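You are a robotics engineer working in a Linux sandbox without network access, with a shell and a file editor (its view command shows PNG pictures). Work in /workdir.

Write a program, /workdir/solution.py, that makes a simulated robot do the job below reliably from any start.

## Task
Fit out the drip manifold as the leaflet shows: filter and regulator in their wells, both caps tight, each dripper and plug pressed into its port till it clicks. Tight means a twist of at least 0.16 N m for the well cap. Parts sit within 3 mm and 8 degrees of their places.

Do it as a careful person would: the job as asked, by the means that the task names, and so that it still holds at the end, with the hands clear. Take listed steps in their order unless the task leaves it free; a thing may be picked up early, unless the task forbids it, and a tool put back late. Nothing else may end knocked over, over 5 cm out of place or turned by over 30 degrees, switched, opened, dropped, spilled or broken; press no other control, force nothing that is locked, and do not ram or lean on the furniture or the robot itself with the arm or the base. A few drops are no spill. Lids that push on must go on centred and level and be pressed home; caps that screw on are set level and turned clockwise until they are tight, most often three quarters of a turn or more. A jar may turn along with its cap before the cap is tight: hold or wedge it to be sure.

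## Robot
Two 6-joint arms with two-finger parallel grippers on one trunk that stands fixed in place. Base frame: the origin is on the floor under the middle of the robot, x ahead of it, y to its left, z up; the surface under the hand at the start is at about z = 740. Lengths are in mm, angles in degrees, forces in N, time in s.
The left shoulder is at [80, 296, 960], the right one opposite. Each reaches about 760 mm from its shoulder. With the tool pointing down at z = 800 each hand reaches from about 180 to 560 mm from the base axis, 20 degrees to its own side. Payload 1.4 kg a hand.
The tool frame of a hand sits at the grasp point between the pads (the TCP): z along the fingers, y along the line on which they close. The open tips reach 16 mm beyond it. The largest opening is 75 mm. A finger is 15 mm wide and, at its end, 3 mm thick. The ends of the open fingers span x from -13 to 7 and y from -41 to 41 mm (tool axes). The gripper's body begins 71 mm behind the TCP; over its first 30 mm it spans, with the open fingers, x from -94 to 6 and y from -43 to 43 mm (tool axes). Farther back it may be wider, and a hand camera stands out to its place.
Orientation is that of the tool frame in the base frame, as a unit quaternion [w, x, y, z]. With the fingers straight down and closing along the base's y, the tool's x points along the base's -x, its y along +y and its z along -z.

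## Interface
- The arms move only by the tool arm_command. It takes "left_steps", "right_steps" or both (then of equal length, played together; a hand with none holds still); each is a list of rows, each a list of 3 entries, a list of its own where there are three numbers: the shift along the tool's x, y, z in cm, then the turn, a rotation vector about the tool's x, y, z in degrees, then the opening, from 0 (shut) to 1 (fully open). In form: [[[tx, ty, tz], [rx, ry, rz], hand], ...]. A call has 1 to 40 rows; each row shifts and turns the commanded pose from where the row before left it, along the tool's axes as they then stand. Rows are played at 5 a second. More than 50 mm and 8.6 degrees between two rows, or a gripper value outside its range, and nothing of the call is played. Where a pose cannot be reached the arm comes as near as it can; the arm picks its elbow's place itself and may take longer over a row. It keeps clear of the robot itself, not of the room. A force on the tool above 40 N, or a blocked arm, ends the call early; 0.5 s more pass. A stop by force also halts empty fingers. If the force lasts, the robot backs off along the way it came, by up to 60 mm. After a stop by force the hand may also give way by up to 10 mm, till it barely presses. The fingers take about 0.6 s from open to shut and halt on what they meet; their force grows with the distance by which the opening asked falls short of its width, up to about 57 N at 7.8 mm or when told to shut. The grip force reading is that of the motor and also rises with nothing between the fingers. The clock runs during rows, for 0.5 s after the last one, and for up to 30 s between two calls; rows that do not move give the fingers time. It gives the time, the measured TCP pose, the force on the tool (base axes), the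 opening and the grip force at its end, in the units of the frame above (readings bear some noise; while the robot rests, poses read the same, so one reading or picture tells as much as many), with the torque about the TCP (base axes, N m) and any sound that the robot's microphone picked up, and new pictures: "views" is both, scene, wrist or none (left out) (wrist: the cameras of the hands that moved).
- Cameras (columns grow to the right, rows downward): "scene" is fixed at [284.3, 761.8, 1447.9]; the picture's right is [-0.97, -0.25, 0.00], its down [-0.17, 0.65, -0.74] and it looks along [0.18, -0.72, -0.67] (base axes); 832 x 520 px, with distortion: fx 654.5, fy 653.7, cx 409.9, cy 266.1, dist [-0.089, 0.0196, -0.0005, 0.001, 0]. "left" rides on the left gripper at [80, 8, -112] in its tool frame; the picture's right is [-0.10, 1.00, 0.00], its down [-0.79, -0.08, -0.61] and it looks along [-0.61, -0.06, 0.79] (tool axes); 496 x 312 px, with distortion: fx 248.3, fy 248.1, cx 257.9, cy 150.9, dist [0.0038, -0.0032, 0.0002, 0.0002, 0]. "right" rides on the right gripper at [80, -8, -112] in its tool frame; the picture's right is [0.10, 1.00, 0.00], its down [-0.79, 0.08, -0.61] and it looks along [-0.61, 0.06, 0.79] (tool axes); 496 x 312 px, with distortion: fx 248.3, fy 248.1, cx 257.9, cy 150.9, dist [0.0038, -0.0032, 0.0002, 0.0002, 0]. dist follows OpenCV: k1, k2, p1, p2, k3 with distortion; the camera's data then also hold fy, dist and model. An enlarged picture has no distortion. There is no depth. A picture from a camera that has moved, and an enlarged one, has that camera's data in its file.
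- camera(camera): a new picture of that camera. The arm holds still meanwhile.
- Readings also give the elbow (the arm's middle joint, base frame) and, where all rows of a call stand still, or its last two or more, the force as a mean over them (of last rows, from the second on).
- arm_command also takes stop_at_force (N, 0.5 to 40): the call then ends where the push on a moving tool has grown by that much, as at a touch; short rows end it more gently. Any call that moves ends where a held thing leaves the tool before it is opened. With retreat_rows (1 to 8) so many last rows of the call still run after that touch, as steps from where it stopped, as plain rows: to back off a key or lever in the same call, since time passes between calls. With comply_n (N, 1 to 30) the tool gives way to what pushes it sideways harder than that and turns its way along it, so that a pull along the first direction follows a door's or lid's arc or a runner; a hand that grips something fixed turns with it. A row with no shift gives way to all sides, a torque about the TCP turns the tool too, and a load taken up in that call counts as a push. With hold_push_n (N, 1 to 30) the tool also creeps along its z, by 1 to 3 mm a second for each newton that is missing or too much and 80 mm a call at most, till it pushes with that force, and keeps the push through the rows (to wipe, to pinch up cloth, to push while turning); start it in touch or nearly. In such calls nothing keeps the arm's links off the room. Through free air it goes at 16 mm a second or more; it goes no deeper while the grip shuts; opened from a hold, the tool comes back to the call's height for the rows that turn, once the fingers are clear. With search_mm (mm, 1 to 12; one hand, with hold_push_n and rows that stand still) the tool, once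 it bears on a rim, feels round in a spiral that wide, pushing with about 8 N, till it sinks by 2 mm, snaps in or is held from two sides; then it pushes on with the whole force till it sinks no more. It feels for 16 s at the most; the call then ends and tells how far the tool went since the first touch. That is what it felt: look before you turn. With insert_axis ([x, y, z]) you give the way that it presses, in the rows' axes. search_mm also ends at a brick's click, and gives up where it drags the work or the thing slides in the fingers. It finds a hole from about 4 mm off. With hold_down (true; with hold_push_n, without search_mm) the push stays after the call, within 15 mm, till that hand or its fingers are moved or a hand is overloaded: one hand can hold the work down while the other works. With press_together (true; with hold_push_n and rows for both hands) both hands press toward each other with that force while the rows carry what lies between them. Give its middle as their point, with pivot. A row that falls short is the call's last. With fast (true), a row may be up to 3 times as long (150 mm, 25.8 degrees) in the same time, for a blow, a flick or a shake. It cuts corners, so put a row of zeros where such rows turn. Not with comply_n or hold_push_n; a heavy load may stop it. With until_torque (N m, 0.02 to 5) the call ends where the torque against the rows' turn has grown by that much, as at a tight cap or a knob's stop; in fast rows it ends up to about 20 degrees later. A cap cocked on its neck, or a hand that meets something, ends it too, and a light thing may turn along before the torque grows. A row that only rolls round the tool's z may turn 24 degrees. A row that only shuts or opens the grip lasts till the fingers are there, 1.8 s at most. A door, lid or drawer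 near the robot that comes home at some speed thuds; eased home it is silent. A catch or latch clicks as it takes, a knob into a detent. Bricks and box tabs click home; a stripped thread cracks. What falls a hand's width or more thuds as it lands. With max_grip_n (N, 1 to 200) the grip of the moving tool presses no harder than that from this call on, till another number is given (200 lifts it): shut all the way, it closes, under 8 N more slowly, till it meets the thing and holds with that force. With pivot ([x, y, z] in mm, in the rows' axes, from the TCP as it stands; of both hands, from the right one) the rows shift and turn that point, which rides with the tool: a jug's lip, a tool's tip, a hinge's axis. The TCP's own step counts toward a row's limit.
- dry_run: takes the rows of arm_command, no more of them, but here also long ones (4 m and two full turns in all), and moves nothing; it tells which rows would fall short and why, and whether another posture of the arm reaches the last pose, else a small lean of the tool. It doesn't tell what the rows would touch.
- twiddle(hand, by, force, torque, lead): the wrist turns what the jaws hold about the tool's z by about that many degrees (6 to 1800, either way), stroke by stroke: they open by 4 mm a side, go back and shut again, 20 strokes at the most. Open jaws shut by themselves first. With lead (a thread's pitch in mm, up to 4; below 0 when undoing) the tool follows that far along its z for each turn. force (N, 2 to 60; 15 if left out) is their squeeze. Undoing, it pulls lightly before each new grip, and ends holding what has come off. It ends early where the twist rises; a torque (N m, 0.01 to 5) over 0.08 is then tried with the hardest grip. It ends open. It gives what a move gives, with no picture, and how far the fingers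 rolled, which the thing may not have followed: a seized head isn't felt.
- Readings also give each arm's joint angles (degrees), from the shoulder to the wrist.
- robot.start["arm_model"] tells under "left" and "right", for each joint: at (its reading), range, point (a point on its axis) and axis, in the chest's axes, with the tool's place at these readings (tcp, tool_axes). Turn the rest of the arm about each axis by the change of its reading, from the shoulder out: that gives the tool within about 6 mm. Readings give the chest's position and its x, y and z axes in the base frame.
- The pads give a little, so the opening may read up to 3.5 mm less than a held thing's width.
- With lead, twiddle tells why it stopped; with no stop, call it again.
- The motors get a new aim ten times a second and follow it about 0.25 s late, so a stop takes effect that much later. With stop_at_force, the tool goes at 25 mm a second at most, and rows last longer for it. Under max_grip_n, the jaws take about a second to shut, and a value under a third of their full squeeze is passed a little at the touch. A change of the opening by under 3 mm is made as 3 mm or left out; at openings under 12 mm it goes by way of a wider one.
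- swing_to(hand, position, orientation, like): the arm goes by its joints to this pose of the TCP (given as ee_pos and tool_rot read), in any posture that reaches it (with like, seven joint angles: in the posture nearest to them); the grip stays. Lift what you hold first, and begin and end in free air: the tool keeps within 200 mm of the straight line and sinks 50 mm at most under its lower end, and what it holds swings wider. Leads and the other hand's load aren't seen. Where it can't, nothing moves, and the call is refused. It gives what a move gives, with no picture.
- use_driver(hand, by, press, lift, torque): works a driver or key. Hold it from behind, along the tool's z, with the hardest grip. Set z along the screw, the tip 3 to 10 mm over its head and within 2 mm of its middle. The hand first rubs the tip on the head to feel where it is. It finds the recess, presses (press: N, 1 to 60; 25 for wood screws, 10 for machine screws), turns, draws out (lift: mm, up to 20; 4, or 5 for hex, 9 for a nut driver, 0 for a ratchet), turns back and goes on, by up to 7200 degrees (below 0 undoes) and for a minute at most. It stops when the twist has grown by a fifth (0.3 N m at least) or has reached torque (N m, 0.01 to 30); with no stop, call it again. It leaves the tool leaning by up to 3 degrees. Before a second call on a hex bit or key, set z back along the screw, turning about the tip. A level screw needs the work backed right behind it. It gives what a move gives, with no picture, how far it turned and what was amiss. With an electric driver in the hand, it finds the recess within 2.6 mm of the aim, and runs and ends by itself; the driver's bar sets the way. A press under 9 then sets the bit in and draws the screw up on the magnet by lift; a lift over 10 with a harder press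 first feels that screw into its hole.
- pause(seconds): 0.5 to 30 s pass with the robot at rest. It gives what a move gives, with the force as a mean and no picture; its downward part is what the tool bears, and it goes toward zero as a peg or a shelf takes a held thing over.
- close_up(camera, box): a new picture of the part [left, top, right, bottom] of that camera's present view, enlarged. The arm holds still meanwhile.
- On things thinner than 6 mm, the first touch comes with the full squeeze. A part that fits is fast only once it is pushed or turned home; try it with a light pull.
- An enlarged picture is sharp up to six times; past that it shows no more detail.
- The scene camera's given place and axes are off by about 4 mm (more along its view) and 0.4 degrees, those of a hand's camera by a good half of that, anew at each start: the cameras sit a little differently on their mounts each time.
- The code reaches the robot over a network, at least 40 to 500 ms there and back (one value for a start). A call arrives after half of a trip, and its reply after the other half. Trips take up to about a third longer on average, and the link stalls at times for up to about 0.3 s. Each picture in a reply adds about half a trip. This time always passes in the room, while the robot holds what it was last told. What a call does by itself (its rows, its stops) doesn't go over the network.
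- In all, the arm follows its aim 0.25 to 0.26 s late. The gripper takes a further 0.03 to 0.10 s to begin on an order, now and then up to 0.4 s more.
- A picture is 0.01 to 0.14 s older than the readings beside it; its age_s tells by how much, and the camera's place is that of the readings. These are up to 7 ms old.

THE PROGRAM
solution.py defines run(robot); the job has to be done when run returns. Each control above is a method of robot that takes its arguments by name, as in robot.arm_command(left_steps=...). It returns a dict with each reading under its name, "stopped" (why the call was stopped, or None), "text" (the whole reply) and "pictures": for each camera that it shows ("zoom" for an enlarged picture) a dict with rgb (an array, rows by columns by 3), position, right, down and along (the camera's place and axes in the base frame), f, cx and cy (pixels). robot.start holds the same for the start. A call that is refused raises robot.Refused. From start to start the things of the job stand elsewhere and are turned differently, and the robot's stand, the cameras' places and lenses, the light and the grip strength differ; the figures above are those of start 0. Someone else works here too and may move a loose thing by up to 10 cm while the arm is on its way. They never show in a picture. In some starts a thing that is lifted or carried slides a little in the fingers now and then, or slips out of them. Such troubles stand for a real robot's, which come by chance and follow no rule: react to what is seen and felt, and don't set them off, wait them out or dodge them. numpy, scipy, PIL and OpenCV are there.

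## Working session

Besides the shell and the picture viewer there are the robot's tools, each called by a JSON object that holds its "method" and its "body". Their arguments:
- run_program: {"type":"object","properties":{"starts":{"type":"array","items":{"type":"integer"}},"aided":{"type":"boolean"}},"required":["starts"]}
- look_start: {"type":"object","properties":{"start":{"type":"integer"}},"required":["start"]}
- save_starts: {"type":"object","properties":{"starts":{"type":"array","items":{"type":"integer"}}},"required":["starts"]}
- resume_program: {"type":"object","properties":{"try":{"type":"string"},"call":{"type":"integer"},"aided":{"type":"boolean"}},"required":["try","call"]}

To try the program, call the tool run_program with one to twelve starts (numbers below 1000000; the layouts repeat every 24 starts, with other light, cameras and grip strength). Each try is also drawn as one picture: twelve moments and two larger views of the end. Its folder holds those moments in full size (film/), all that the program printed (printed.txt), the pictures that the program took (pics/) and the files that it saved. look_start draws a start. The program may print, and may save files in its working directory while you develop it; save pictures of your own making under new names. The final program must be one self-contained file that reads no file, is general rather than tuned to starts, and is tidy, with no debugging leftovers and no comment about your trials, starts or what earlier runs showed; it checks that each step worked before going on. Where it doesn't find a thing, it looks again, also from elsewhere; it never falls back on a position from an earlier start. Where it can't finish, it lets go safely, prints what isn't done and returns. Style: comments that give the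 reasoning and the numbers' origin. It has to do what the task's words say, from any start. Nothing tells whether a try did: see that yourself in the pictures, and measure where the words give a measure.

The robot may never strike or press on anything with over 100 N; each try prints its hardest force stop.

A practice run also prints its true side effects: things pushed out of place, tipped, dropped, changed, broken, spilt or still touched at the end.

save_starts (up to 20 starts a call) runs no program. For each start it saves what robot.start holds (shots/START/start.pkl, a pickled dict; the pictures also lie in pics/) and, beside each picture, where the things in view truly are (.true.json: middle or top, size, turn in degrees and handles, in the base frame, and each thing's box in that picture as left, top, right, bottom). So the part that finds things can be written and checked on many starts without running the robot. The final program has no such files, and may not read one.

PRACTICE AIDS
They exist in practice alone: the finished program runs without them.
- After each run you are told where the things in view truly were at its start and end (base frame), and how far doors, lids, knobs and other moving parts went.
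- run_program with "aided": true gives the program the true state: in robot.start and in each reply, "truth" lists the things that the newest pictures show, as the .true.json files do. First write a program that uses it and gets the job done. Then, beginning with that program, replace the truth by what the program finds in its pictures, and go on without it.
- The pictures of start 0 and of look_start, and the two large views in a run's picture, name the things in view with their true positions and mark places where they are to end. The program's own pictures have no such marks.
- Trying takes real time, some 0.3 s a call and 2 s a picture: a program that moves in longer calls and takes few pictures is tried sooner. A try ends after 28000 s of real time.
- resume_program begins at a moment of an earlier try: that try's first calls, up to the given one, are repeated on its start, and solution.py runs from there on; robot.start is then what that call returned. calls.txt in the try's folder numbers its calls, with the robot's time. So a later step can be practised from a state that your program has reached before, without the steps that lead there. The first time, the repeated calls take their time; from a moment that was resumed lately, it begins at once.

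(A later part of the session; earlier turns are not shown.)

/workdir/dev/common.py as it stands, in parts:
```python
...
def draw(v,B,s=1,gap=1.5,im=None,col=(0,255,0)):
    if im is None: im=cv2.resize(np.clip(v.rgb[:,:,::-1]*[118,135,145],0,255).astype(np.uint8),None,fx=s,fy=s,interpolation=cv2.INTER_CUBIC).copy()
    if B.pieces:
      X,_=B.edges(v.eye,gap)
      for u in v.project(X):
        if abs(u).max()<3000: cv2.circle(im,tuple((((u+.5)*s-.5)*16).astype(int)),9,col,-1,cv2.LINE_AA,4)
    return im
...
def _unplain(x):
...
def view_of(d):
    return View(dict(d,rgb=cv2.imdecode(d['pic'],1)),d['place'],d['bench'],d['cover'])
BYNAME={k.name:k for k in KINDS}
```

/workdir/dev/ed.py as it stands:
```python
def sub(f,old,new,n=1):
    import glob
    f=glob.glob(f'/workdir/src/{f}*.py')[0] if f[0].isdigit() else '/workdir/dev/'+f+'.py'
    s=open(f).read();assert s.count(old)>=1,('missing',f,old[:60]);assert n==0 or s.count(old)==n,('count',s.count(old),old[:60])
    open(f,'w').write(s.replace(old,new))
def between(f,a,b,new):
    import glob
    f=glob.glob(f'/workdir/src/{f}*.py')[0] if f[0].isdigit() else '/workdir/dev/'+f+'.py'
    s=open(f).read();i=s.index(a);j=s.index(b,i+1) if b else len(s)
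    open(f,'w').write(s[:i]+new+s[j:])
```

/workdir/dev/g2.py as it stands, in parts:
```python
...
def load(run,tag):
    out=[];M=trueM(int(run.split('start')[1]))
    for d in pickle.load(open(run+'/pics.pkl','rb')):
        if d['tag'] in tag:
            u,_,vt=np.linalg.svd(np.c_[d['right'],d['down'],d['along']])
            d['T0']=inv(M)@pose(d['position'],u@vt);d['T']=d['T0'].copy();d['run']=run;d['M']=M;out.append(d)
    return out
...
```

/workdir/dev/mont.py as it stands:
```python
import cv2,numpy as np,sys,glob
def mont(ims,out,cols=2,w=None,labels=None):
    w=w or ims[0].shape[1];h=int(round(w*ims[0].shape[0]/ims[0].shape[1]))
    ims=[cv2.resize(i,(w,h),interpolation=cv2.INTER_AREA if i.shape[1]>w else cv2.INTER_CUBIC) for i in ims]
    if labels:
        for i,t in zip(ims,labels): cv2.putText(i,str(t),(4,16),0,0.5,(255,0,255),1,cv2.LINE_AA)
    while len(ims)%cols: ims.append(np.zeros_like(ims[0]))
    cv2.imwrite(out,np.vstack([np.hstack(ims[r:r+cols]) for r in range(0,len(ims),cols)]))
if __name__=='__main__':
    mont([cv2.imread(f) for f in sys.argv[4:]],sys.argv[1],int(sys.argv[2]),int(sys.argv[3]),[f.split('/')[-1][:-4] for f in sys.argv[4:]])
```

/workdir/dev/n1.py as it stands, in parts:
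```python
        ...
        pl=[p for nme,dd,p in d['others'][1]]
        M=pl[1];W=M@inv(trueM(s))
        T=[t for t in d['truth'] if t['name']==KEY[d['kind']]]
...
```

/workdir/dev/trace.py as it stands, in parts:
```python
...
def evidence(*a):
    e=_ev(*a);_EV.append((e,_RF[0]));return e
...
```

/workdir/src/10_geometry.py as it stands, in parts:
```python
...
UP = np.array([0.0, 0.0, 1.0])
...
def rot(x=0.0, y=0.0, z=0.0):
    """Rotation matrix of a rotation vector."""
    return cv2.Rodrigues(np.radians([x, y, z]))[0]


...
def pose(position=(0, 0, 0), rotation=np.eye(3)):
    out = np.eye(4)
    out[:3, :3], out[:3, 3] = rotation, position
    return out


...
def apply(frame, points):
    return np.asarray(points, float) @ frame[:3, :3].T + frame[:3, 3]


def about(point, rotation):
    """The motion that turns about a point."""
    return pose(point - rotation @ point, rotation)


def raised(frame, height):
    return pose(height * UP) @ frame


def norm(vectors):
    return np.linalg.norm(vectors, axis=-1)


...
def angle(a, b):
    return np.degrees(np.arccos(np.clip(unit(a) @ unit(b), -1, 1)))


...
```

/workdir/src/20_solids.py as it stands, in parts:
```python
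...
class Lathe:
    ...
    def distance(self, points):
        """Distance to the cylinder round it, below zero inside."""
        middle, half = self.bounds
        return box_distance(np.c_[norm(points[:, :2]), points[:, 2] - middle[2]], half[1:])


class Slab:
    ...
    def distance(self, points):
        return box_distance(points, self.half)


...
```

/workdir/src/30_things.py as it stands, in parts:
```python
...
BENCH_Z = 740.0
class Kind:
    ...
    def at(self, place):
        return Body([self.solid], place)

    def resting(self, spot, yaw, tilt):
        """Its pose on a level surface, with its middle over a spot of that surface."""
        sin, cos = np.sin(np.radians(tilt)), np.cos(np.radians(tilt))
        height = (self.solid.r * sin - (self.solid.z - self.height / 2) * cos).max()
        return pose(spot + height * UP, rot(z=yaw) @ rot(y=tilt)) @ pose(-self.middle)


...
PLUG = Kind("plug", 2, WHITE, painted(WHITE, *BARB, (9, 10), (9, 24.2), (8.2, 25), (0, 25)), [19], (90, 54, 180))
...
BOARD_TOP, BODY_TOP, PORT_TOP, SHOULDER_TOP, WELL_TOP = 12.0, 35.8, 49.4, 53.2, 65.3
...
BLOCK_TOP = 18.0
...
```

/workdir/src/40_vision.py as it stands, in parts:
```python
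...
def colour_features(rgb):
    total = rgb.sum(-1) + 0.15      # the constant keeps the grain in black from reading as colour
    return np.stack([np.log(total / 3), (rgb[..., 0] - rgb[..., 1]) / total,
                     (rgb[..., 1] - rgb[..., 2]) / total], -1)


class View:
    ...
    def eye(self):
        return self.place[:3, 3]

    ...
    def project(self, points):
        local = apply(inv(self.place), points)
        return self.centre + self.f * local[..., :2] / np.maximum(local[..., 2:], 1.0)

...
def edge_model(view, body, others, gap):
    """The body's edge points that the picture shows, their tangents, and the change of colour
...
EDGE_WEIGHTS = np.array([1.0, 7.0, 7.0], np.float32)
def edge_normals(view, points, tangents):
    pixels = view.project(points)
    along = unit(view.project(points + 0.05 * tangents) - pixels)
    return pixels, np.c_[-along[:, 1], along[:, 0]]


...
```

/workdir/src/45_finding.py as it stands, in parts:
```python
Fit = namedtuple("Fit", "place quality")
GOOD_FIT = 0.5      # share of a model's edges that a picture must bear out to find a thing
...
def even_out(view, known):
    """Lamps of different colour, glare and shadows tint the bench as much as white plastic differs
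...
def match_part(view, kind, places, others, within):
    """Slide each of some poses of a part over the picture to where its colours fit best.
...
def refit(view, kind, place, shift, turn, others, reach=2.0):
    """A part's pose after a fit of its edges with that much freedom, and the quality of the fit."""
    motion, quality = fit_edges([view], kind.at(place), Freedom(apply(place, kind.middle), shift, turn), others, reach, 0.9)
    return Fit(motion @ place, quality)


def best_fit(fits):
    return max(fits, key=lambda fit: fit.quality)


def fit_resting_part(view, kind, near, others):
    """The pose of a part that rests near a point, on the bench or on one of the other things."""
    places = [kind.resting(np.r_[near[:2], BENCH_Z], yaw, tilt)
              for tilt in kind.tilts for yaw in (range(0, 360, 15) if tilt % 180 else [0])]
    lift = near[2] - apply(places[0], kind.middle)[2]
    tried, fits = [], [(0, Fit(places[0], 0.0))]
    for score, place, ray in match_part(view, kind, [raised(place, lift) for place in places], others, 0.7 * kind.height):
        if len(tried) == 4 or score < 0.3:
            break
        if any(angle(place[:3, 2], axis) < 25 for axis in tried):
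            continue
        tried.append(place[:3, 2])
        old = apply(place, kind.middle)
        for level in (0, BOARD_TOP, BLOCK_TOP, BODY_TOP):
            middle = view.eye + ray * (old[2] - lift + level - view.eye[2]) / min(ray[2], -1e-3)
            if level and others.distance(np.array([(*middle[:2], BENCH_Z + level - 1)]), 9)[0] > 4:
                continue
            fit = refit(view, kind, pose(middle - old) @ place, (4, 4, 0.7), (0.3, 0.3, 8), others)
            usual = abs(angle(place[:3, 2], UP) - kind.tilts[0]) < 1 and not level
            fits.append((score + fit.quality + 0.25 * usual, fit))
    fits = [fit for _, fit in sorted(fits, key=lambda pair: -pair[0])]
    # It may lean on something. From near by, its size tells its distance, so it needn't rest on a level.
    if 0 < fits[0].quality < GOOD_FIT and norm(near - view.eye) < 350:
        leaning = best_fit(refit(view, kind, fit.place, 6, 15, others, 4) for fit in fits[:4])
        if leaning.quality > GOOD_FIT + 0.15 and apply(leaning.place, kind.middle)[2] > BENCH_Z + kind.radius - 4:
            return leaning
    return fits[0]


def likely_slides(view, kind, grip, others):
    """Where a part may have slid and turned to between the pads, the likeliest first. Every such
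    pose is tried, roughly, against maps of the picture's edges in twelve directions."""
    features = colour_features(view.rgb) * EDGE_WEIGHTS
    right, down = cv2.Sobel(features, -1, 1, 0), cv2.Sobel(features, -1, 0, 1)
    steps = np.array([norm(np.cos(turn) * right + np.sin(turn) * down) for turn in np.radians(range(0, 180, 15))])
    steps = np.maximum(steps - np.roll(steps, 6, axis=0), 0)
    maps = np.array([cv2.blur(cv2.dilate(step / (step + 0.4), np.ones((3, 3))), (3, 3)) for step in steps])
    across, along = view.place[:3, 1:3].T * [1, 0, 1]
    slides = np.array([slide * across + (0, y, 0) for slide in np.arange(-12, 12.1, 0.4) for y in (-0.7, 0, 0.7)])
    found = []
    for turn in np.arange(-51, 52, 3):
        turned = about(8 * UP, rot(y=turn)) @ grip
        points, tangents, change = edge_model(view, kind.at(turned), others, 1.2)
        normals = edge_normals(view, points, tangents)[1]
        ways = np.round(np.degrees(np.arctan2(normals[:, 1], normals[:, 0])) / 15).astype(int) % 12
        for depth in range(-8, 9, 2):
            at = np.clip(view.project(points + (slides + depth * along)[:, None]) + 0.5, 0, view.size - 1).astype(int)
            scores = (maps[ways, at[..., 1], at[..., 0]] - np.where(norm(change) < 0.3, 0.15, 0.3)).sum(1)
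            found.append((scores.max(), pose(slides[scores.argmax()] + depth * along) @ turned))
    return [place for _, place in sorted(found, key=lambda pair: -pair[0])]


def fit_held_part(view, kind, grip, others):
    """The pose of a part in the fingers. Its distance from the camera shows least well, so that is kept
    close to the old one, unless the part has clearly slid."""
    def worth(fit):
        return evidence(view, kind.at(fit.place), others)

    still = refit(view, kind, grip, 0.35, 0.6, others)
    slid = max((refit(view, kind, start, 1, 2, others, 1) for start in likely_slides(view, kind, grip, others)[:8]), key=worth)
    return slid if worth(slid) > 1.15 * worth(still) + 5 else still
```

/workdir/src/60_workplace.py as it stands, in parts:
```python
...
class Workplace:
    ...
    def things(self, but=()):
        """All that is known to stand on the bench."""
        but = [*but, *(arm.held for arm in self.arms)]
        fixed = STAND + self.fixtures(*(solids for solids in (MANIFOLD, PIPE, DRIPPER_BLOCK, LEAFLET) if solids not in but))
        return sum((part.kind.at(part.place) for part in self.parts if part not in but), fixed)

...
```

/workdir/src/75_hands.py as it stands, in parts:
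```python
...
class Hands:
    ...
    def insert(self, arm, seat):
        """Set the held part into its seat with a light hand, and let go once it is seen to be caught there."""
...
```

```bash
cd /workdir && export OMP_NUM_THREADS=1 OPENBLAS_NUM_THREADS=1; cat > dev/n2.py <<'E'
# evaluate fit_resting_part on v/rest.pkl:  n2.py kindprefix [tag]
from common import *
from common import _unplain
from multiprocessing import Pool
D=[d for d in pickle.load(open('/workdir/v/rest.pkl','rb')) if d['run'][:3] not in('015','016','017','018','019') and any(d['kind'].startswith(k) for k in sys.argv[1].split(','))]
seen={}
for d in D: seen.setdefault((d['run'].split('_')[1],d['kind'],tuple(d['place'][:3,3].round(-1)),tuple(d['near'].round(-1))),d)
D=list(seen.values())
def one(i):
    d=_unplain(D[i]);k=BYNAME[d['kind']];v=even_out(view_of(d),d['others']);t=time.time()
    f=fit_resting_part(v,k,d['near'],d['others']);e=apply(f.place,k.middle)-d['true'];real=norm(d['true']-d['near'])<35;far=norm(v.eye-d['near'])>600
    ok=norm(e)<5 and abs(angle(f.place[:3,2],UP)-d['ttilt'])<20
    return i,real,far,f.quality,ok,e,angle(f.place[:3,2],UP),time.time()-t,cv2.imencode('.jpg',draw(v,k.at(f.place),1,1))[1]
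if __name__=='__main__':
    R=Pool(2).map(one,range(len(D)));os.system('rm -f /workdir/v/b_*');n=0
    for far in (0,1):
        S=[r for r in R if r[1] and r[2]==far]
        if S: print('far' if far else 'near',len(S),'right&good',sum(r[4] and r[3]>.5 for r in S),'right&fair',sum(r[4] and .35<r[3]<=.5 for r in S),'wrong&fair',sum((not r[4]) and r[3]>.35 for r in S),'missed',sum(r[3]<=.35 for r in S),'median q %.2f'%np.median([r[3] for r in S]))
    print('false',sum(not r[1] for r in R),'accepted',sum(not r[1] and r[3]>.5 for r in R),'time %.2f'%np.mean([r[7] for r in R]))
    for i,real,far,q,ok,e,tilt,t,im in R:
        if real and not(ok and q>(.5 if far else .4)) or not real and q>.45:
            print(i,D[i]['run'],D[i]['kind'],'real' if real else 'FALSE','far' if far else 'near','q %.2f'%q,e.round(),'tilt %.0f/%.0f'%(tilt,D[i]['ttilt']));open('/workdir/v/b_%03d.jpg'%i,'wb').write(im)
E
cd dev && time python n2.py plug; cd ..; rm -f v/a.jpg; python dev/mont.py v/a.jpg 5 330 v/b_*.jpg
```

```text
multiprocessing.pool.RemoteTraceback: 
"""
Traceback (most recent call last):
  File "/workdir/dev/n2.py", line 10, in one
    d=_unplain(D[i]);k=BYNAME[d['kind']];v=even_out(view_of(d),d['others']);t=time.time()
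                                           ~~~~~~~~^^^^^^^^^^^^^^^^^^^^^^^^
  File "/workdir/src/45_finding.py", line 19, in even_out
    bare = (abs(colour_features(colours)) < (0.7, 0.025, 0.04)).all(1) & view.shows(points) & ~known.hides(view.eye, points)
                                                                                               ~~~~~~~~~~~^^^^^^^^^^^^^^^^^^
  File "/workdir/src/20_solids.py", line 162, in hides
    return self.hit(eye, unit(points - eye))[0] < norm(points - eye) - 0.3
           ~~~~~~~~^^^^^^^^^^^^^^^^^^^^^^^^^
  File "/workdir/src/20_solids.py", line 152, in hit
    middle, half = solid.bounds
                   ^^^^^^^^^^^^
AttributeError: 'Slab' object has no attribute 'bounds'
"""

The above exception was the direct cause of the following exception:

Traceback (most recent call last):
  File "/workdir/dev/n2.py", line 15, in <module>
    R=Pool(2).map(one,range(len(D)));os.system('rm -f /workdir/v/b_*');n=0
AttributeError: 'Slab' object has no attribute 'bounds'

real	0m39.078s
user	1m7.951s
sys	0m1.912s
[ WARN:0@0.005] global loadsave.cpp:275 findDecoder imread_('v/b_*.jpg'): can't open/read file: check file path/integrity
Traceback (most recent call last):
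  File "/workdir/dev/mont.py", line 10, in <module>
    mont([cv2.imread(f) for f in sys.argv[4:]],sys.argv[1],int(sys.argv[2]),int(sys.argv[3]),[f.split('/')[-1][:-4] for f in sys.argv[4:]])
    ~~~~^^^^^^^^^^^^^^^^^^^^^^^^^^^^^^^^^^^^^^^^^^^^^^^^^^^^^^^^^^^^^^^^^^^^^^^^^^^^^^^^^^^^^^^^^^^^^^^^^^^^^^^^^^^^^^^^^^^^^^^^^^^^^^^^^^^
  File "/workdir/dev/mont.py", line 3, in mont
    w=w or ims[0].shape[1];h=int(round(w*ims[0].shape[0]/ims[0].shape[1]))
                                         ^^^^^^^^^^^^
AttributeError: 'NoneType' object has no attribute 'shape'
```

View /workdir/v/a.jpg

```text
The path /workdir/v/a.jpg does not exist. Please provide a valid path.
```

```bash
cd /workdir && export OMP_NUM_THREADS=1 OPENBLAS_NUM_THREADS=1; sed -i "s/d\['run'\]\[:3\] not in('015','016','017','018','019')/d['run'][:3]>='020'/" dev/n2.py
cd dev && time python n2.py plug 2>&1 | tail -40; cd ..; rm -f v/a.jpg; python dev/mont.py v/a.jpg 5 330 v/b_*.jpg
```

```text
79 023_start11 plug real near q 0.71 [-2.  1. -6.] tilt 90/90
80 023_start11 plug real near q 0.73 [ 1.  1. -5.] tilt 90/90
81 023_start16 plug FALSE far q 0.58 [ 37. 112.  -6.] tilt 54/90
82 023_start16 plug real far q 0.49 [-1.  0. -6.] tilt 90/90
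83 023_start16 plug real far q 0.63 [-0.  1. -6.] tilt 90/90
84 023_start16 plug real far q 0.30 [-1. -1. -6.] tilt 90/90
85 023_start2 plug real far q 0.55 [-0.  1. -6.] tilt 90/90
86 023_start2 plug real far q 0.76 [-0.  1. -6.] tilt 90/90
87 023_start23 plug real near q 0.80 [-2. -0. -5.] tilt 90/90
88 023_start23 plug real near q 0.78 [-0.  0. -6.] tilt 90/90
89 023_start23 plug real near q 0.83 [ 0. -0. -5.] tilt 90/90
90 023_start23 plug real near q 0.81 [ 0. -1. -5.] tilt 90/90
91 023_start4 plug real far q 0.75 [-0.  1. -6.] tilt 90/90
92 023_start4 plug real far q 0.63 [ 0.  1. -6.] tilt 90/90
93 023_start7 plug real far q 0.44 [-1.  0. -6.] tilt 90/90
95 023_start7 plug real far q 0.57 [-1. -1. -6.] tilt 90/90
96 024_start11 plug real near q 0.40 [-0. -2. -6.] tilt 90/90
102 024_start11 plug real near q 0.38 [-6.  0. -5.] tilt 90/90
105 024_start11 plug real far q 0.68 [-6.  9. -6.] tilt 90/90
106 024_start11 plug real near q 0.66 [-0. -0. -7.] tilt 90/90
108 024_start16 plug real near q 0.64 [-1.  0. -6.] tilt 90/90
109 024_start16 plug real near q 0.73 [-1.  1. -6.] tilt 90/90
110 024_start16 plug real near q 0.81 [-1.  2. -6.] tilt 90/90
111 024_start16 plug real near q 0.73 [ 1. -0. -5.] tilt 90/90
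112 024_start4 plug real near q 0.77 [ 1.  2. -5.] tilt 90/90
113 024_start4 plug real near q 0.72 [ 1.  1. -6.] tilt 90/90
114 024_start4 plug real near q 0.67 [ 1. -0. -5.] tilt 90/90
115 024_start4 plug real near q 0.65 [ 0.  0. -5.] tilt 90/90
116 024_start7 plug real near q 0.66 [-2.  0. -6.] tilt 90/90
117 024_start7 plug real near q 0.13 [-3. 12. -5.] tilt 90/90
118 024_start7 plug real near q 0.81 [ 0.  1. -5.] tilt 90/90
119 024_start7 plug real near q 0.79 [ 1.  1. -5.] tilt 90/90
120 024_start7 plug real near q 0.50 [-8. 10. -6.] tilt 90/90
121 024_start7 plug real near q 0.62 [-5.  5. -6.] tilt 90/90
122 024_start7 plug real near q 0.62 [-7. 12. -6.] tilt 90/90
123 024_start7 plug real near q 0.69 [ 2.  0. -5.] tilt 90/90
124 024_start9 plug real far q 0.55 [ 1.  0. -6.] tilt 90/90
125 024_start9 plug real far q 0.47 [-0. -0. -6.] tilt 90/90
126 024_start9 plug FALSE far q 0.55 [104. 264.  -5.] tilt 90/90
127 024_start9 plug real near q 0.87 [ 0.  0. -6.] tilt 90/90
real	0m40.284s
user	1m14.051s
sys	0m2.339s
```

View /workdir/v/a.jpg

```text
read_image /workdir/v/a.jpg failed: ret.returncode=1, ret.stderr=b'convert: the picture is 1650x4305 pixels; each side may be at most 4096\n'
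```

```bash
cd /workdir && export OMP_NUM_THREADS=1 OPENBLAS_NUM_THREADS=1; sed -i "s/W=M@inv(trueM(s))/W=M@inv(trueM(s));W[2,3]=0/" dev/n1.py
cd dev && python n1.py >/dev/null; time python n2.py plug 2>&1 | tail -40; cd ..; rm -f v/a.jpg; python dev/mont.py v/a.jpg 6 300 v/b_*.jpg
```

```text
near 65 right&good 49 right&fair 4 wrong&fair 8 missed 4 median q 0.70
far 32 right&good 25 right&fair 3 wrong&fair 3 missed 1 median q 0.66
false 31 accepted 4 time 0.60
1 020_start0 plug real far q 0.61 [-3.  9. -0.] tilt 90/90
15 020_start2 plug real near q 0.60 [-4. -9. -1.] tilt 90/90
16 020_start2 plug real near q 0.62 [-3. -9. -1.] tilt 90/90
17 020_start2 plug real near q 0.69 [-5. -4.  0.] tilt 90/90
21 020_start2 plug FALSE near q 0.50 [98. 90.  0.] tilt 90/90
23 020_start2 plug FALSE near q 0.47 [157. 192.   0.] tilt 90/90
38 020_start2 plug real near q 0.38 [-10.  -3.   0.] tilt 90/90
44 021_start30 plug FALSE far q 0.65 [302. 446.  -0.] tilt 54/90
56 022_start11 plug FALSE far q 0.53 [-30.  39.  -0.] tilt 54/90
57 022_start11 plug real far q 0.78 [-6.  9. -0.] tilt 90/90
59 022_start11 plug real near q 0.34 [-2.  1. -0.] tilt 90/90
63 022_start13 plug real near q 0.04 [-9. -8.  0.] tilt 90/90
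71 023_start11 plug real near q 0.28 [-2.  1. -0.] tilt 90/90
73 023_start11 plug real near q 0.36 [-3.  1. -0.] tilt 90/90
81 023_start16 plug FALSE far q 0.58 [ 37. 112.  -0.] tilt 54/90
82 023_start16 plug real far q 0.49 [-1.  0. -0.] tilt 90/90
84 023_start16 plug real far q 0.30 [-1. -1. -0.] tilt 90/90
93 023_start7 plug real far q 0.44 [-1.  0. -0.] tilt 90/90
102 024_start11 plug real near q 0.38 [-6.  0.  0.] tilt 90/90
105 024_start11 plug real far q 0.68 [-6.  9. -0.] tilt 90/90
117 024_start7 plug real near q 0.13 [-3. 12.  0.] tilt 90/90
120 024_start7 plug real near q 0.50 [-8. 10. -1.] tilt 90/90
121 024_start7 plug real near q 0.62 [-5.  5. -1.] tilt 90/90
122 024_start7 plug real near q 0.62 [-7. 12. -0.] tilt 90/90
125 024_start9 plug real far q 0.47 [-0. -0. -0.] tilt 90/90
126 024_start9 plug FALSE far q 0.55 [104. 264.   0.] tilt 90/90
real	0m41.619s
user	1m16.020s
sys	0m2.449s
```

View /workdir/v/a.jpg

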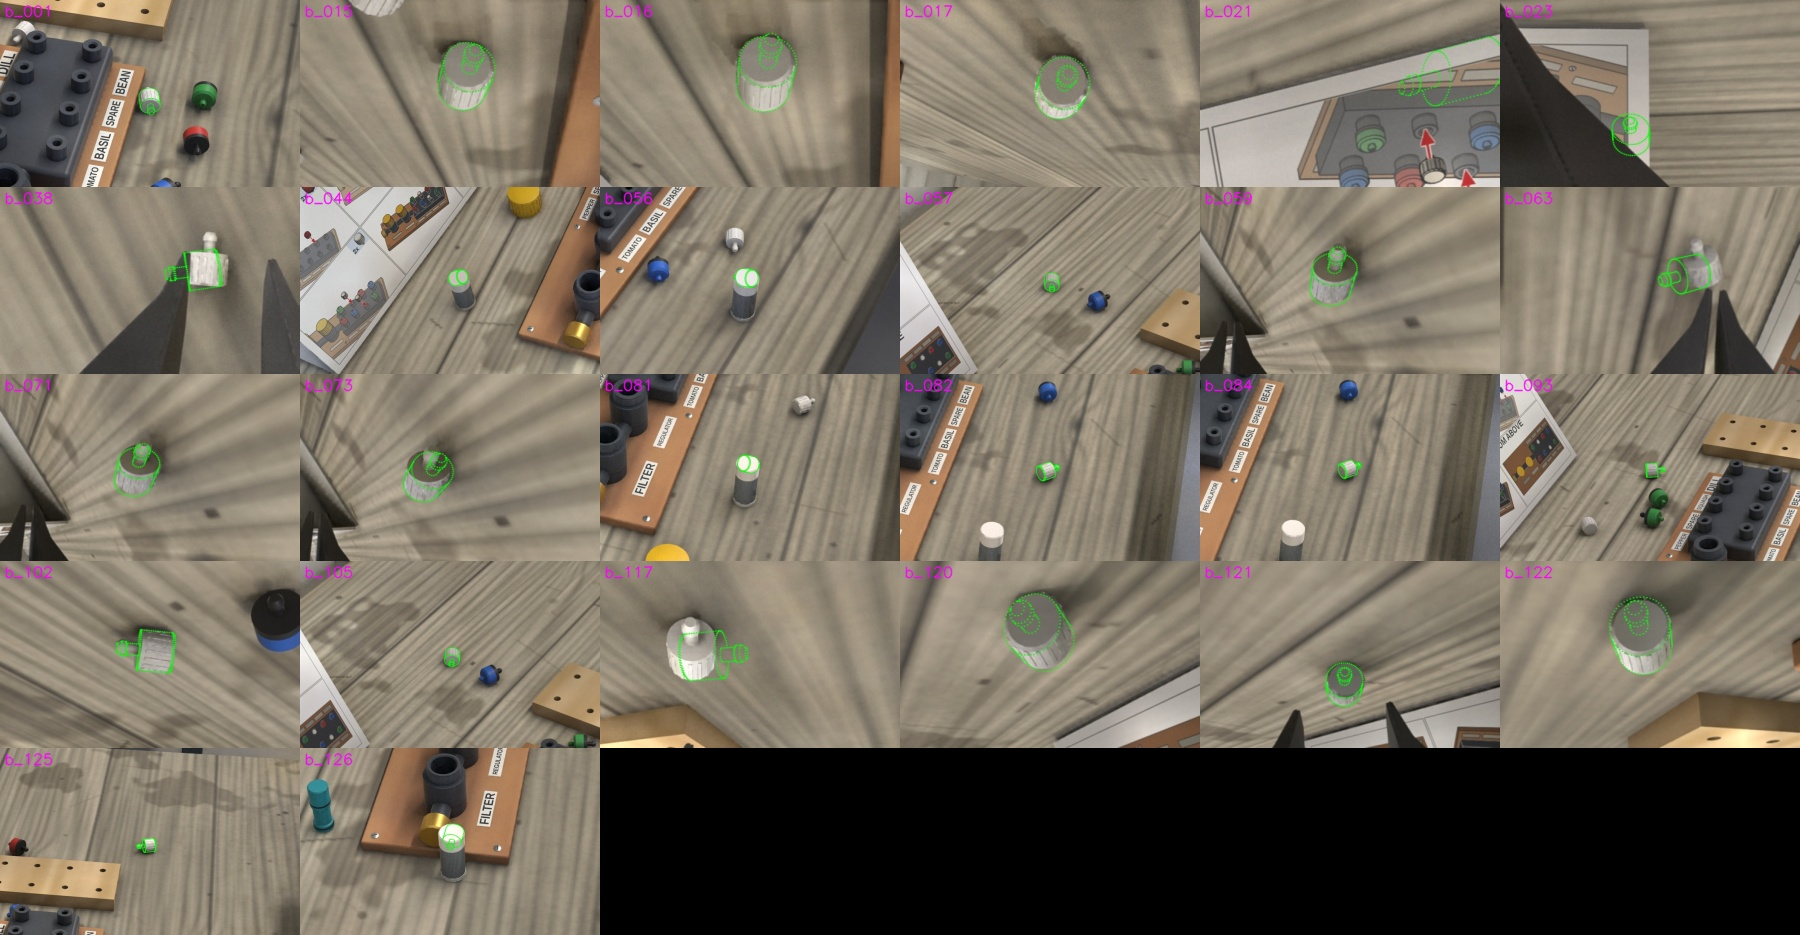

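```bash
cd /workdir && export OMP_NUM_THREADS=1 OPENBLAS_NUM_THREADS=1; cat dev/ed.py; cp -r src /tmp/src_024; cat > /tmp/e.py <<'E'
import sys;sys.path.insert(0,'dev')
from ed import *
between('45','def fit_resting_part','def fit_held_part','''def edge_maps(view):
    """How clear an edge the picture has at each pixel, in each of twelve directions."""
    features = colour_features(view.rgb) * EDGE_WEIGHTS
    right, down = cv2.Sobel(features, -1, 1, 0), cv2.Sobel(features, -1, 0, 1)
    steps = np.array([norm(np.cos(turn) * right + np.sin(turn) * down) for turn in np.radians(range(0, 180, 15))])
    steps = np.maximum(steps - np.roll(steps, 6, axis=0), 0)
    return np.array([cv2.blur(cv2.dilate(step / (step + 0.4), np.ones((3, 3))), (3, 3)) for step in steps])


def match_edges(view, kind, places, shifts, others):
    """Give each of some poses of a part that shift with which its edges lie best on the picture's. Best first."""
    maps, found = edge_maps(view), []
    for place in places:
        points, tangents, change = edge_model(view, kind.at(place), others, 1.2)
        normals = edge_normals(view, points, tangents)[1]
        ways = np.round(np.degrees(np.arctan2(normals[:, 1], normals[:, 0])) / 15).astype(int) % 12
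        at = np.clip(view.project(points + shifts[:, None]) + 0.5, 0, view.size - 1).astype(int)
        scores = (maps[ways, at[..., 1], at[..., 0]] - np.where(norm(change) < 0.3, 0.15, 0.3)).sum(1)
        found.append((scores.max(), pose(shifts[scores.argmax()]) @ place))
    return [place for _, place in sorted(found, key=lambda pair: -pair[0])]


def fit_resting_part(view, kind, near, others):
    """The pose of a part that rests near a point, on the bench or on one of the other things."""
    places = [kind.resting(np.r_[near[:2], BENCH_Z], yaw, tilt)
              for tilt in kind.tilts for yaw in (range(0, 360, 15) if tilt % 180 else [0])]
    lift = near[2] - apply(places[0], kind.middle)[2]
    tried, fits = [], [(0, Fit(places[0], 0.0))]
    for score, place, ray in match_part(view, kind, [raised(place, lift) for place in places], others, 0.7 * kind.height):
        if len(tried) == 4 or score < 0.3:
            break
        if any(angle(place[:3, 2], axis) < 25 for axis in tried):
            continue
        tried.append(place[:3, 2])
        old = apply(place, kind.middle)
        for level in (0, BOARD_TOP, BLOCK_TOP, BODY_TOP):
            middle = view.eye + ray * (old[2] - lift + level - view.eye[2]) / min(ray[2], -1e-3)
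            if level and others.distance(np.array([(*middle[:2], BENCH_Z + level - 1)]), 9)[0] > 4:
                continue
            fit = refit(view, kind, pose(middle - old) @ place, (4, 4, 0.7), (0.3, 0.3, 8), others)
            usual = abs(angle(place[:3, 2], UP) - kind.tilts[0]) < 1 and not level
            fits.append((score + fit.quality + 0.25 * usual, fit))
    fits = [fit for _, fit in sorted(fits, key=lambda pair: -pair[0])]
    if kind is PLUG:
        fits.insert(0, turn_plug(view, fits[0], others))
    # It may lean on something. From near by, its size tells its distance, so it needn't rest on a level.
    if 0 < fits[0].quality < GOOD_FIT and norm(near - view.eye) < 350:
        leaning = best_fit(refit(view, kind, fit.place, 6, 15, others, 4) for fit in fits[:4])
        if leaning.quality > GOOD_FIT + 0.15 and apply(leaning.place, kind.middle)[2] > BENCH_Z + kind.radius - 4:
            return leaning
    return fits[0]


def turn_plug(view, fit, others):
    """A plug is all white, and in the shade hardly paler than the bench. So its colour only tells where
    its head is, and edges have to tell which way the barb points."""
    head, shade = 17.5 * UP, copy(view)
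    shade.shaded = True
    places = [pose(apply(fit.place, head), rot(z=yaw) @ rot(y=90)) @ pose(-head) for yaw in range(0, 360, 8)]
    shifts = np.mgrid[-5:5.1:0.4, -5:5.1:0.4, :1].reshape(3, -1).T
    fits = [refit(view, PLUG, place, (2, 2, 0.7), (0.3, 0.3, 5), others, 1) for place in match_edges(shade, PLUG, places, shifts, others)[:6]]
    return max(fits + [fit], key=lambda fit: evidence(shade, PLUG.at(fit.place), others))


''')
between('45','    slid = max(','    return slid if','''    across, along = view.place[:3, 1:3].T * [1, 0, 1]
    places = [pose(depth * along) @ about(8 * UP, rot(y=turn)) @ grip for turn in range(-51, 52, 3) for depth in (-6, 0, 6)]
    slides = np.mgrid[-12:12.1:0.4, -0.7:0.8:0.7, -2:3:2].reshape(3, -1).T @ np.array([across, (0, 1, 0), along])
    slid = max((refit(view, kind, start, 1, 2, others, 1) for start in match_edges(view, kind, places, slides, others)[:8]), key=worth)
''')
E
python /tmp/e.py; cd dev; time python n2.py plug 2>&1 | tail -40; cd ..; rm -f v/a.jpg; python dev/mont.py v/a.jpg 6 300 v/b_*.jpg
```

```text
def sub(f,old,new,n=1):
    import glob
    f=glob.glob(f'/workdir/src/{f}*.py')[0] if f[0].isdigit() else '/workdir/dev/'+f+'.py'
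    s=open(f).read();assert s.count(old)>=1,('missing',f,old[:60]);assert n==0 or s.count(old)==n,('count',s.count(old),old[:60])
    open(f,'w').write(s.replace(old,new))
def between(f,a,b,new):
    import glob
    f=glob.glob(f'/workdir/src/{f}*.py')[0] if f[0].isdigit() else '/workdir/dev/'+f+'.py'
    s=open(f).read();i=s.index(a);j=s.index(b,i+1) if b else len(s)
    open(f,'w').write(s[:i]+new+s[j:])
near 65 right&good 55 right&fair 7 wrong&fair 3 missed 0 median q 0.71
far 32 right&good 29 right&fair 3 wrong&fair 0 missed 0 median q 0.66
false 31 accepted 5 time 1.14
17 020_start2 plug real near q 0.65 [-5. -4. -0.] tilt 86/90
21 020_start2 plug FALSE near q 0.59 [98. 95.  0.] tilt 90/90
23 020_start2 plug FALSE near q 0.46 [161. 193.   0.] tilt 90/90
44 021_start30 plug FALSE far q 0.65 [302. 446.  -0.] tilt 54/90
46 021_start30 plug FALSE far q 0.49 [281. 472.   0.] tilt 90/90
49 021_start31 plug FALSE far q 0.48 [-441. -208.    0.] tilt 90/90
56 022_start11 plug FALSE far q 0.53 [-30.  39.  -0.] tilt 54/90
81 023_start16 plug FALSE far q 0.58 [ 37. 112.  -0.] tilt 54/90
82 023_start16 plug real far q 0.49 [-1.  0. -0.] tilt 90/90
93 023_start7 plug real far q 0.44 [-1.  0. -0.] tilt 90/90
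95 023_start7 plug real far q 0.45 [-1.  0. -0.] tilt 90/90
102 024_start11 plug real near q 0.45 [-6. -1.  0.] tilt 90/90
107 024_start11 plug FALSE near q 0.48 [ 0. -1. -0.] tilt 90/90
120 024_start7 plug real near q 0.44 [-3.  5. -1.] tilt 90/90
121 024_start7 plug real near q 0.38 [ 1. -2. -1.] tilt 90/90
126 024_start9 plug FALSE far q 0.55 [104. 264.   0.] tilt 90/90
real	1m20.716s
user	2m23.341s
sys	0m4.052s
```

View /workdir/v/a.jpg

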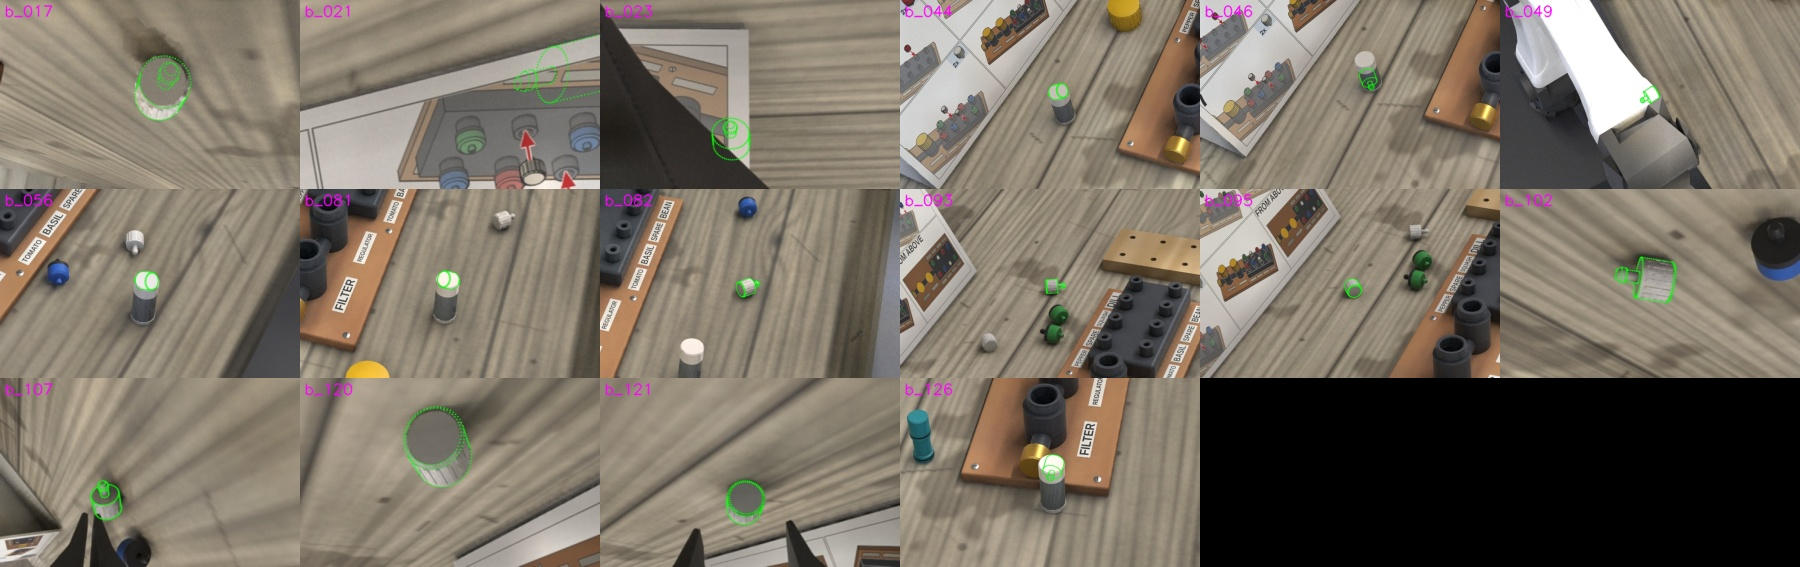

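```bash
cd /workdir && export OMP_NUM_THREADS=1 OPENBLAS_NUM_THREADS=1; cat > /tmp/e.py <<'E'
import sys;sys.path.insert(0,'dev')
from ed import *
sub('45','fits.insert(0, turn_plug(view, fits[0], others))','fits = [turn_plug(view, fits[0], others)]')
between('45','    fits = [refit(view, PLUG','def fit_held_part','''    fits = [refit(shade, PLUG, place, (2, 2, 0.7), (0.3, 0.3, 5), others, 1)
            for place in match_edges(shade, PLUG, places, shifts, others)[:6] + [fit.place]]
    place, quality = max(fits, key=lambda fit: evidence(shade, PLUG.at(fit.place), others))
    # Edges that may be light or dark are more easily found by chance, so they count for less.
    return best_fit([Fit(place, quality - 0.15), refit(view, PLUG, place, 0.3, 0.5, others, 0.5)])


''')
E
python /tmp/e.py; cd dev; time python n2.py plug 2>&1 | tail -40;  time python n2.py red,gre,blu,cap,reg,fil 2>&1 | tail -40; cd ..; rm -f v/a.jpg; python dev/mont.py v/a.jpg 6 300 v/b_*.jpg
```

```text
near 65 right&good 53 right&fair 10 wrong&fair 2 missed 0 median q 0.71
far 32 right&good 30 right&fair 2 wrong&fair 0 missed 0 median q 0.66
false 31 accepted 7 time 1.18
21 020_start2 plug FALSE near q 0.59 [98. 95.  0.] tilt 90/90
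23 020_start2 plug FALSE near q 0.47 [157. 192.   0.] tilt 90/90
26 020_start2 plug real near q 0.38 [-2. -2. -1.] tilt 90/90
44 021_start30 plug FALSE far q 0.64 [302. 446.  -0.] tilt 54/90
46 021_start30 plug FALSE far q 0.74 [283. 464.   0.] tilt 90/90
49 021_start31 plug FALSE far q 0.48 [-441. -208.    0.] tilt 90/90
56 022_start11 plug FALSE far q 0.54 [-30.  39.  -0.] tilt 54/90
67 022_start27 plug FALSE far q 0.45 [215.   4.  -0.] tilt 90/90
81 023_start16 plug FALSE far q 0.52 [ 37. 112.   0.] tilt 54/90
82 023_start16 plug real far q 0.49 [-1.  0. -0.] tilt 90/90
93 023_start7 plug real far q 0.46 [-1.  0. -0.] tilt 90/90
99 024_start11 plug FALSE near q 0.47 [-45. 144.   0.] tilt 90/90
102 024_start11 plug real near q 0.44 [-6. -1.  0.] tilt 90/90
107 024_start11 plug FALSE near q 0.50 [ 0. -1. -0.] tilt 90/90
120 024_start7 plug real near q 0.44 [-3.  5. -1.] tilt 90/90
126 024_start9 plug FALSE far q 0.55 [104. 264.   0.] tilt 90/90
near 158 right&good 148 right&fair 0 wrong&fair 9 missed 1 median q 0.86
far 146 right&good 143 right&fair 0 wrong&fair 3 missed 0 median q 0.86
false 138 accepted 17 time 0.98
0 020_start0 filter FALSE far q 0.78 [-0.  0.  0.] tilt 0/0
11 020_start0 filter real near q 0.42 [  7. -78. -41.] tilt 90/0
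20 020_start0 filter FALSE near q 0.61 [151.  -6. -41.] tilt 90/0
26 020_start0 filter FALSE near q 0.73 [142. -19. -41.] tilt 90/0
32 020_start0 filter FALSE near q 0.71 [145. -22. -41.] tilt 90/0
46 020_start0 filter FALSE near q 0.69 [142. -17. -42.] tilt 84/0
52 020_start0 filter FALSE near q 0.60 [208. 196. -25.] tilt 0/0
53 020_start0 filter FALSE near q 0.57 [221. 207. -26.] tilt 0/0
69 020_start0 regulator real near q 0.35 [  1.   3. -26.] tilt 0/0
96 020_start2 filter real near q 0.66 [ 1. -5.  0.] tilt 0/0
98 020_start2 regulator real near q 0.66 [-5. -4. 10.] tilt 180/0
100 020_start2 cap real near q 0.74 [-2.  1. -5.] tilt 0/0
101 020_start2 cap real near q 0.81 [-0.  5. -1.] tilt 90/90
102 020_start2 cap real near q 0.78 [-1.  5. -0.] tilt 90/90
103 020_start2 cap real near q 0.66 [ 1.  6. -2.] tilt 90/90
104 020_start2 cap real near q 0.00 [1017. 1958.  -81.] tilt 0/179
120 020_start2 cap real far q 0.52 [ 0. -1. -1.] tilt 0/180
157 021_start31 filter FALSE far q 0.81 [ 0. -0.  0.] tilt 0/0
176 022_start11 filter FALSE far q 0.76 [-1. -0.  1.] tilt 0/0
214 022_start27 filter FALSE far q 0.76 [-0.  0.  1.] tilt 0/0
225 023_start11 filter FALSE near q 0.47 [-392.   86.  -45.] tilt 90/1
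228 023_start11 filter FALSE near q 0.74 [167.   2. -45.] tilt 90/1
233 023_start11 filter FALSE near q 0.75 [161.   1. -45.] tilt 90/1
235 023_start11 filter FALSE near q 0.77 [161.   1. -45.] tilt 90/1
247 023_start11 filter FALSE near q 0.50 [-312.  118.  -45.] tilt 90/1
253 023_start11 filter FALSE near q 0.54 [-299.  111.  -45.] tilt 90/1
255 023_start16 filter FALSE far q 0.72 [-0.  0.  1.] tilt 0/0
264 023_start16 cap real far q 0.87 [ 0. -1. -1.] tilt 180/0
267 023_start16 filter FALSE near q 0.60 [ 76.  14. -44.] tilt 90/0
272 023_start16 filter FALSE near q 0.48 [316.  -3. -44.] tilt 90/0
276 023_start16 filter FALSE near q 0.45 [ 30.  14. -29.] tilt 0/0
346 023_start7 green dripper real far q 0.81 [  7. -43.  -0.] tilt 90/90
353 023_start7 filter FALSE far q 0.74 [-0. -0.  0.] tilt 0/0
397 024_start2 cap real near q 0.85 [-1. -0. -5.] tilt 0/0
real	1m23.456s
user	2m28.916s
sys	0m4.319s

real	3m42.419s
user	7m8.686s
sys	0m9.179s
```

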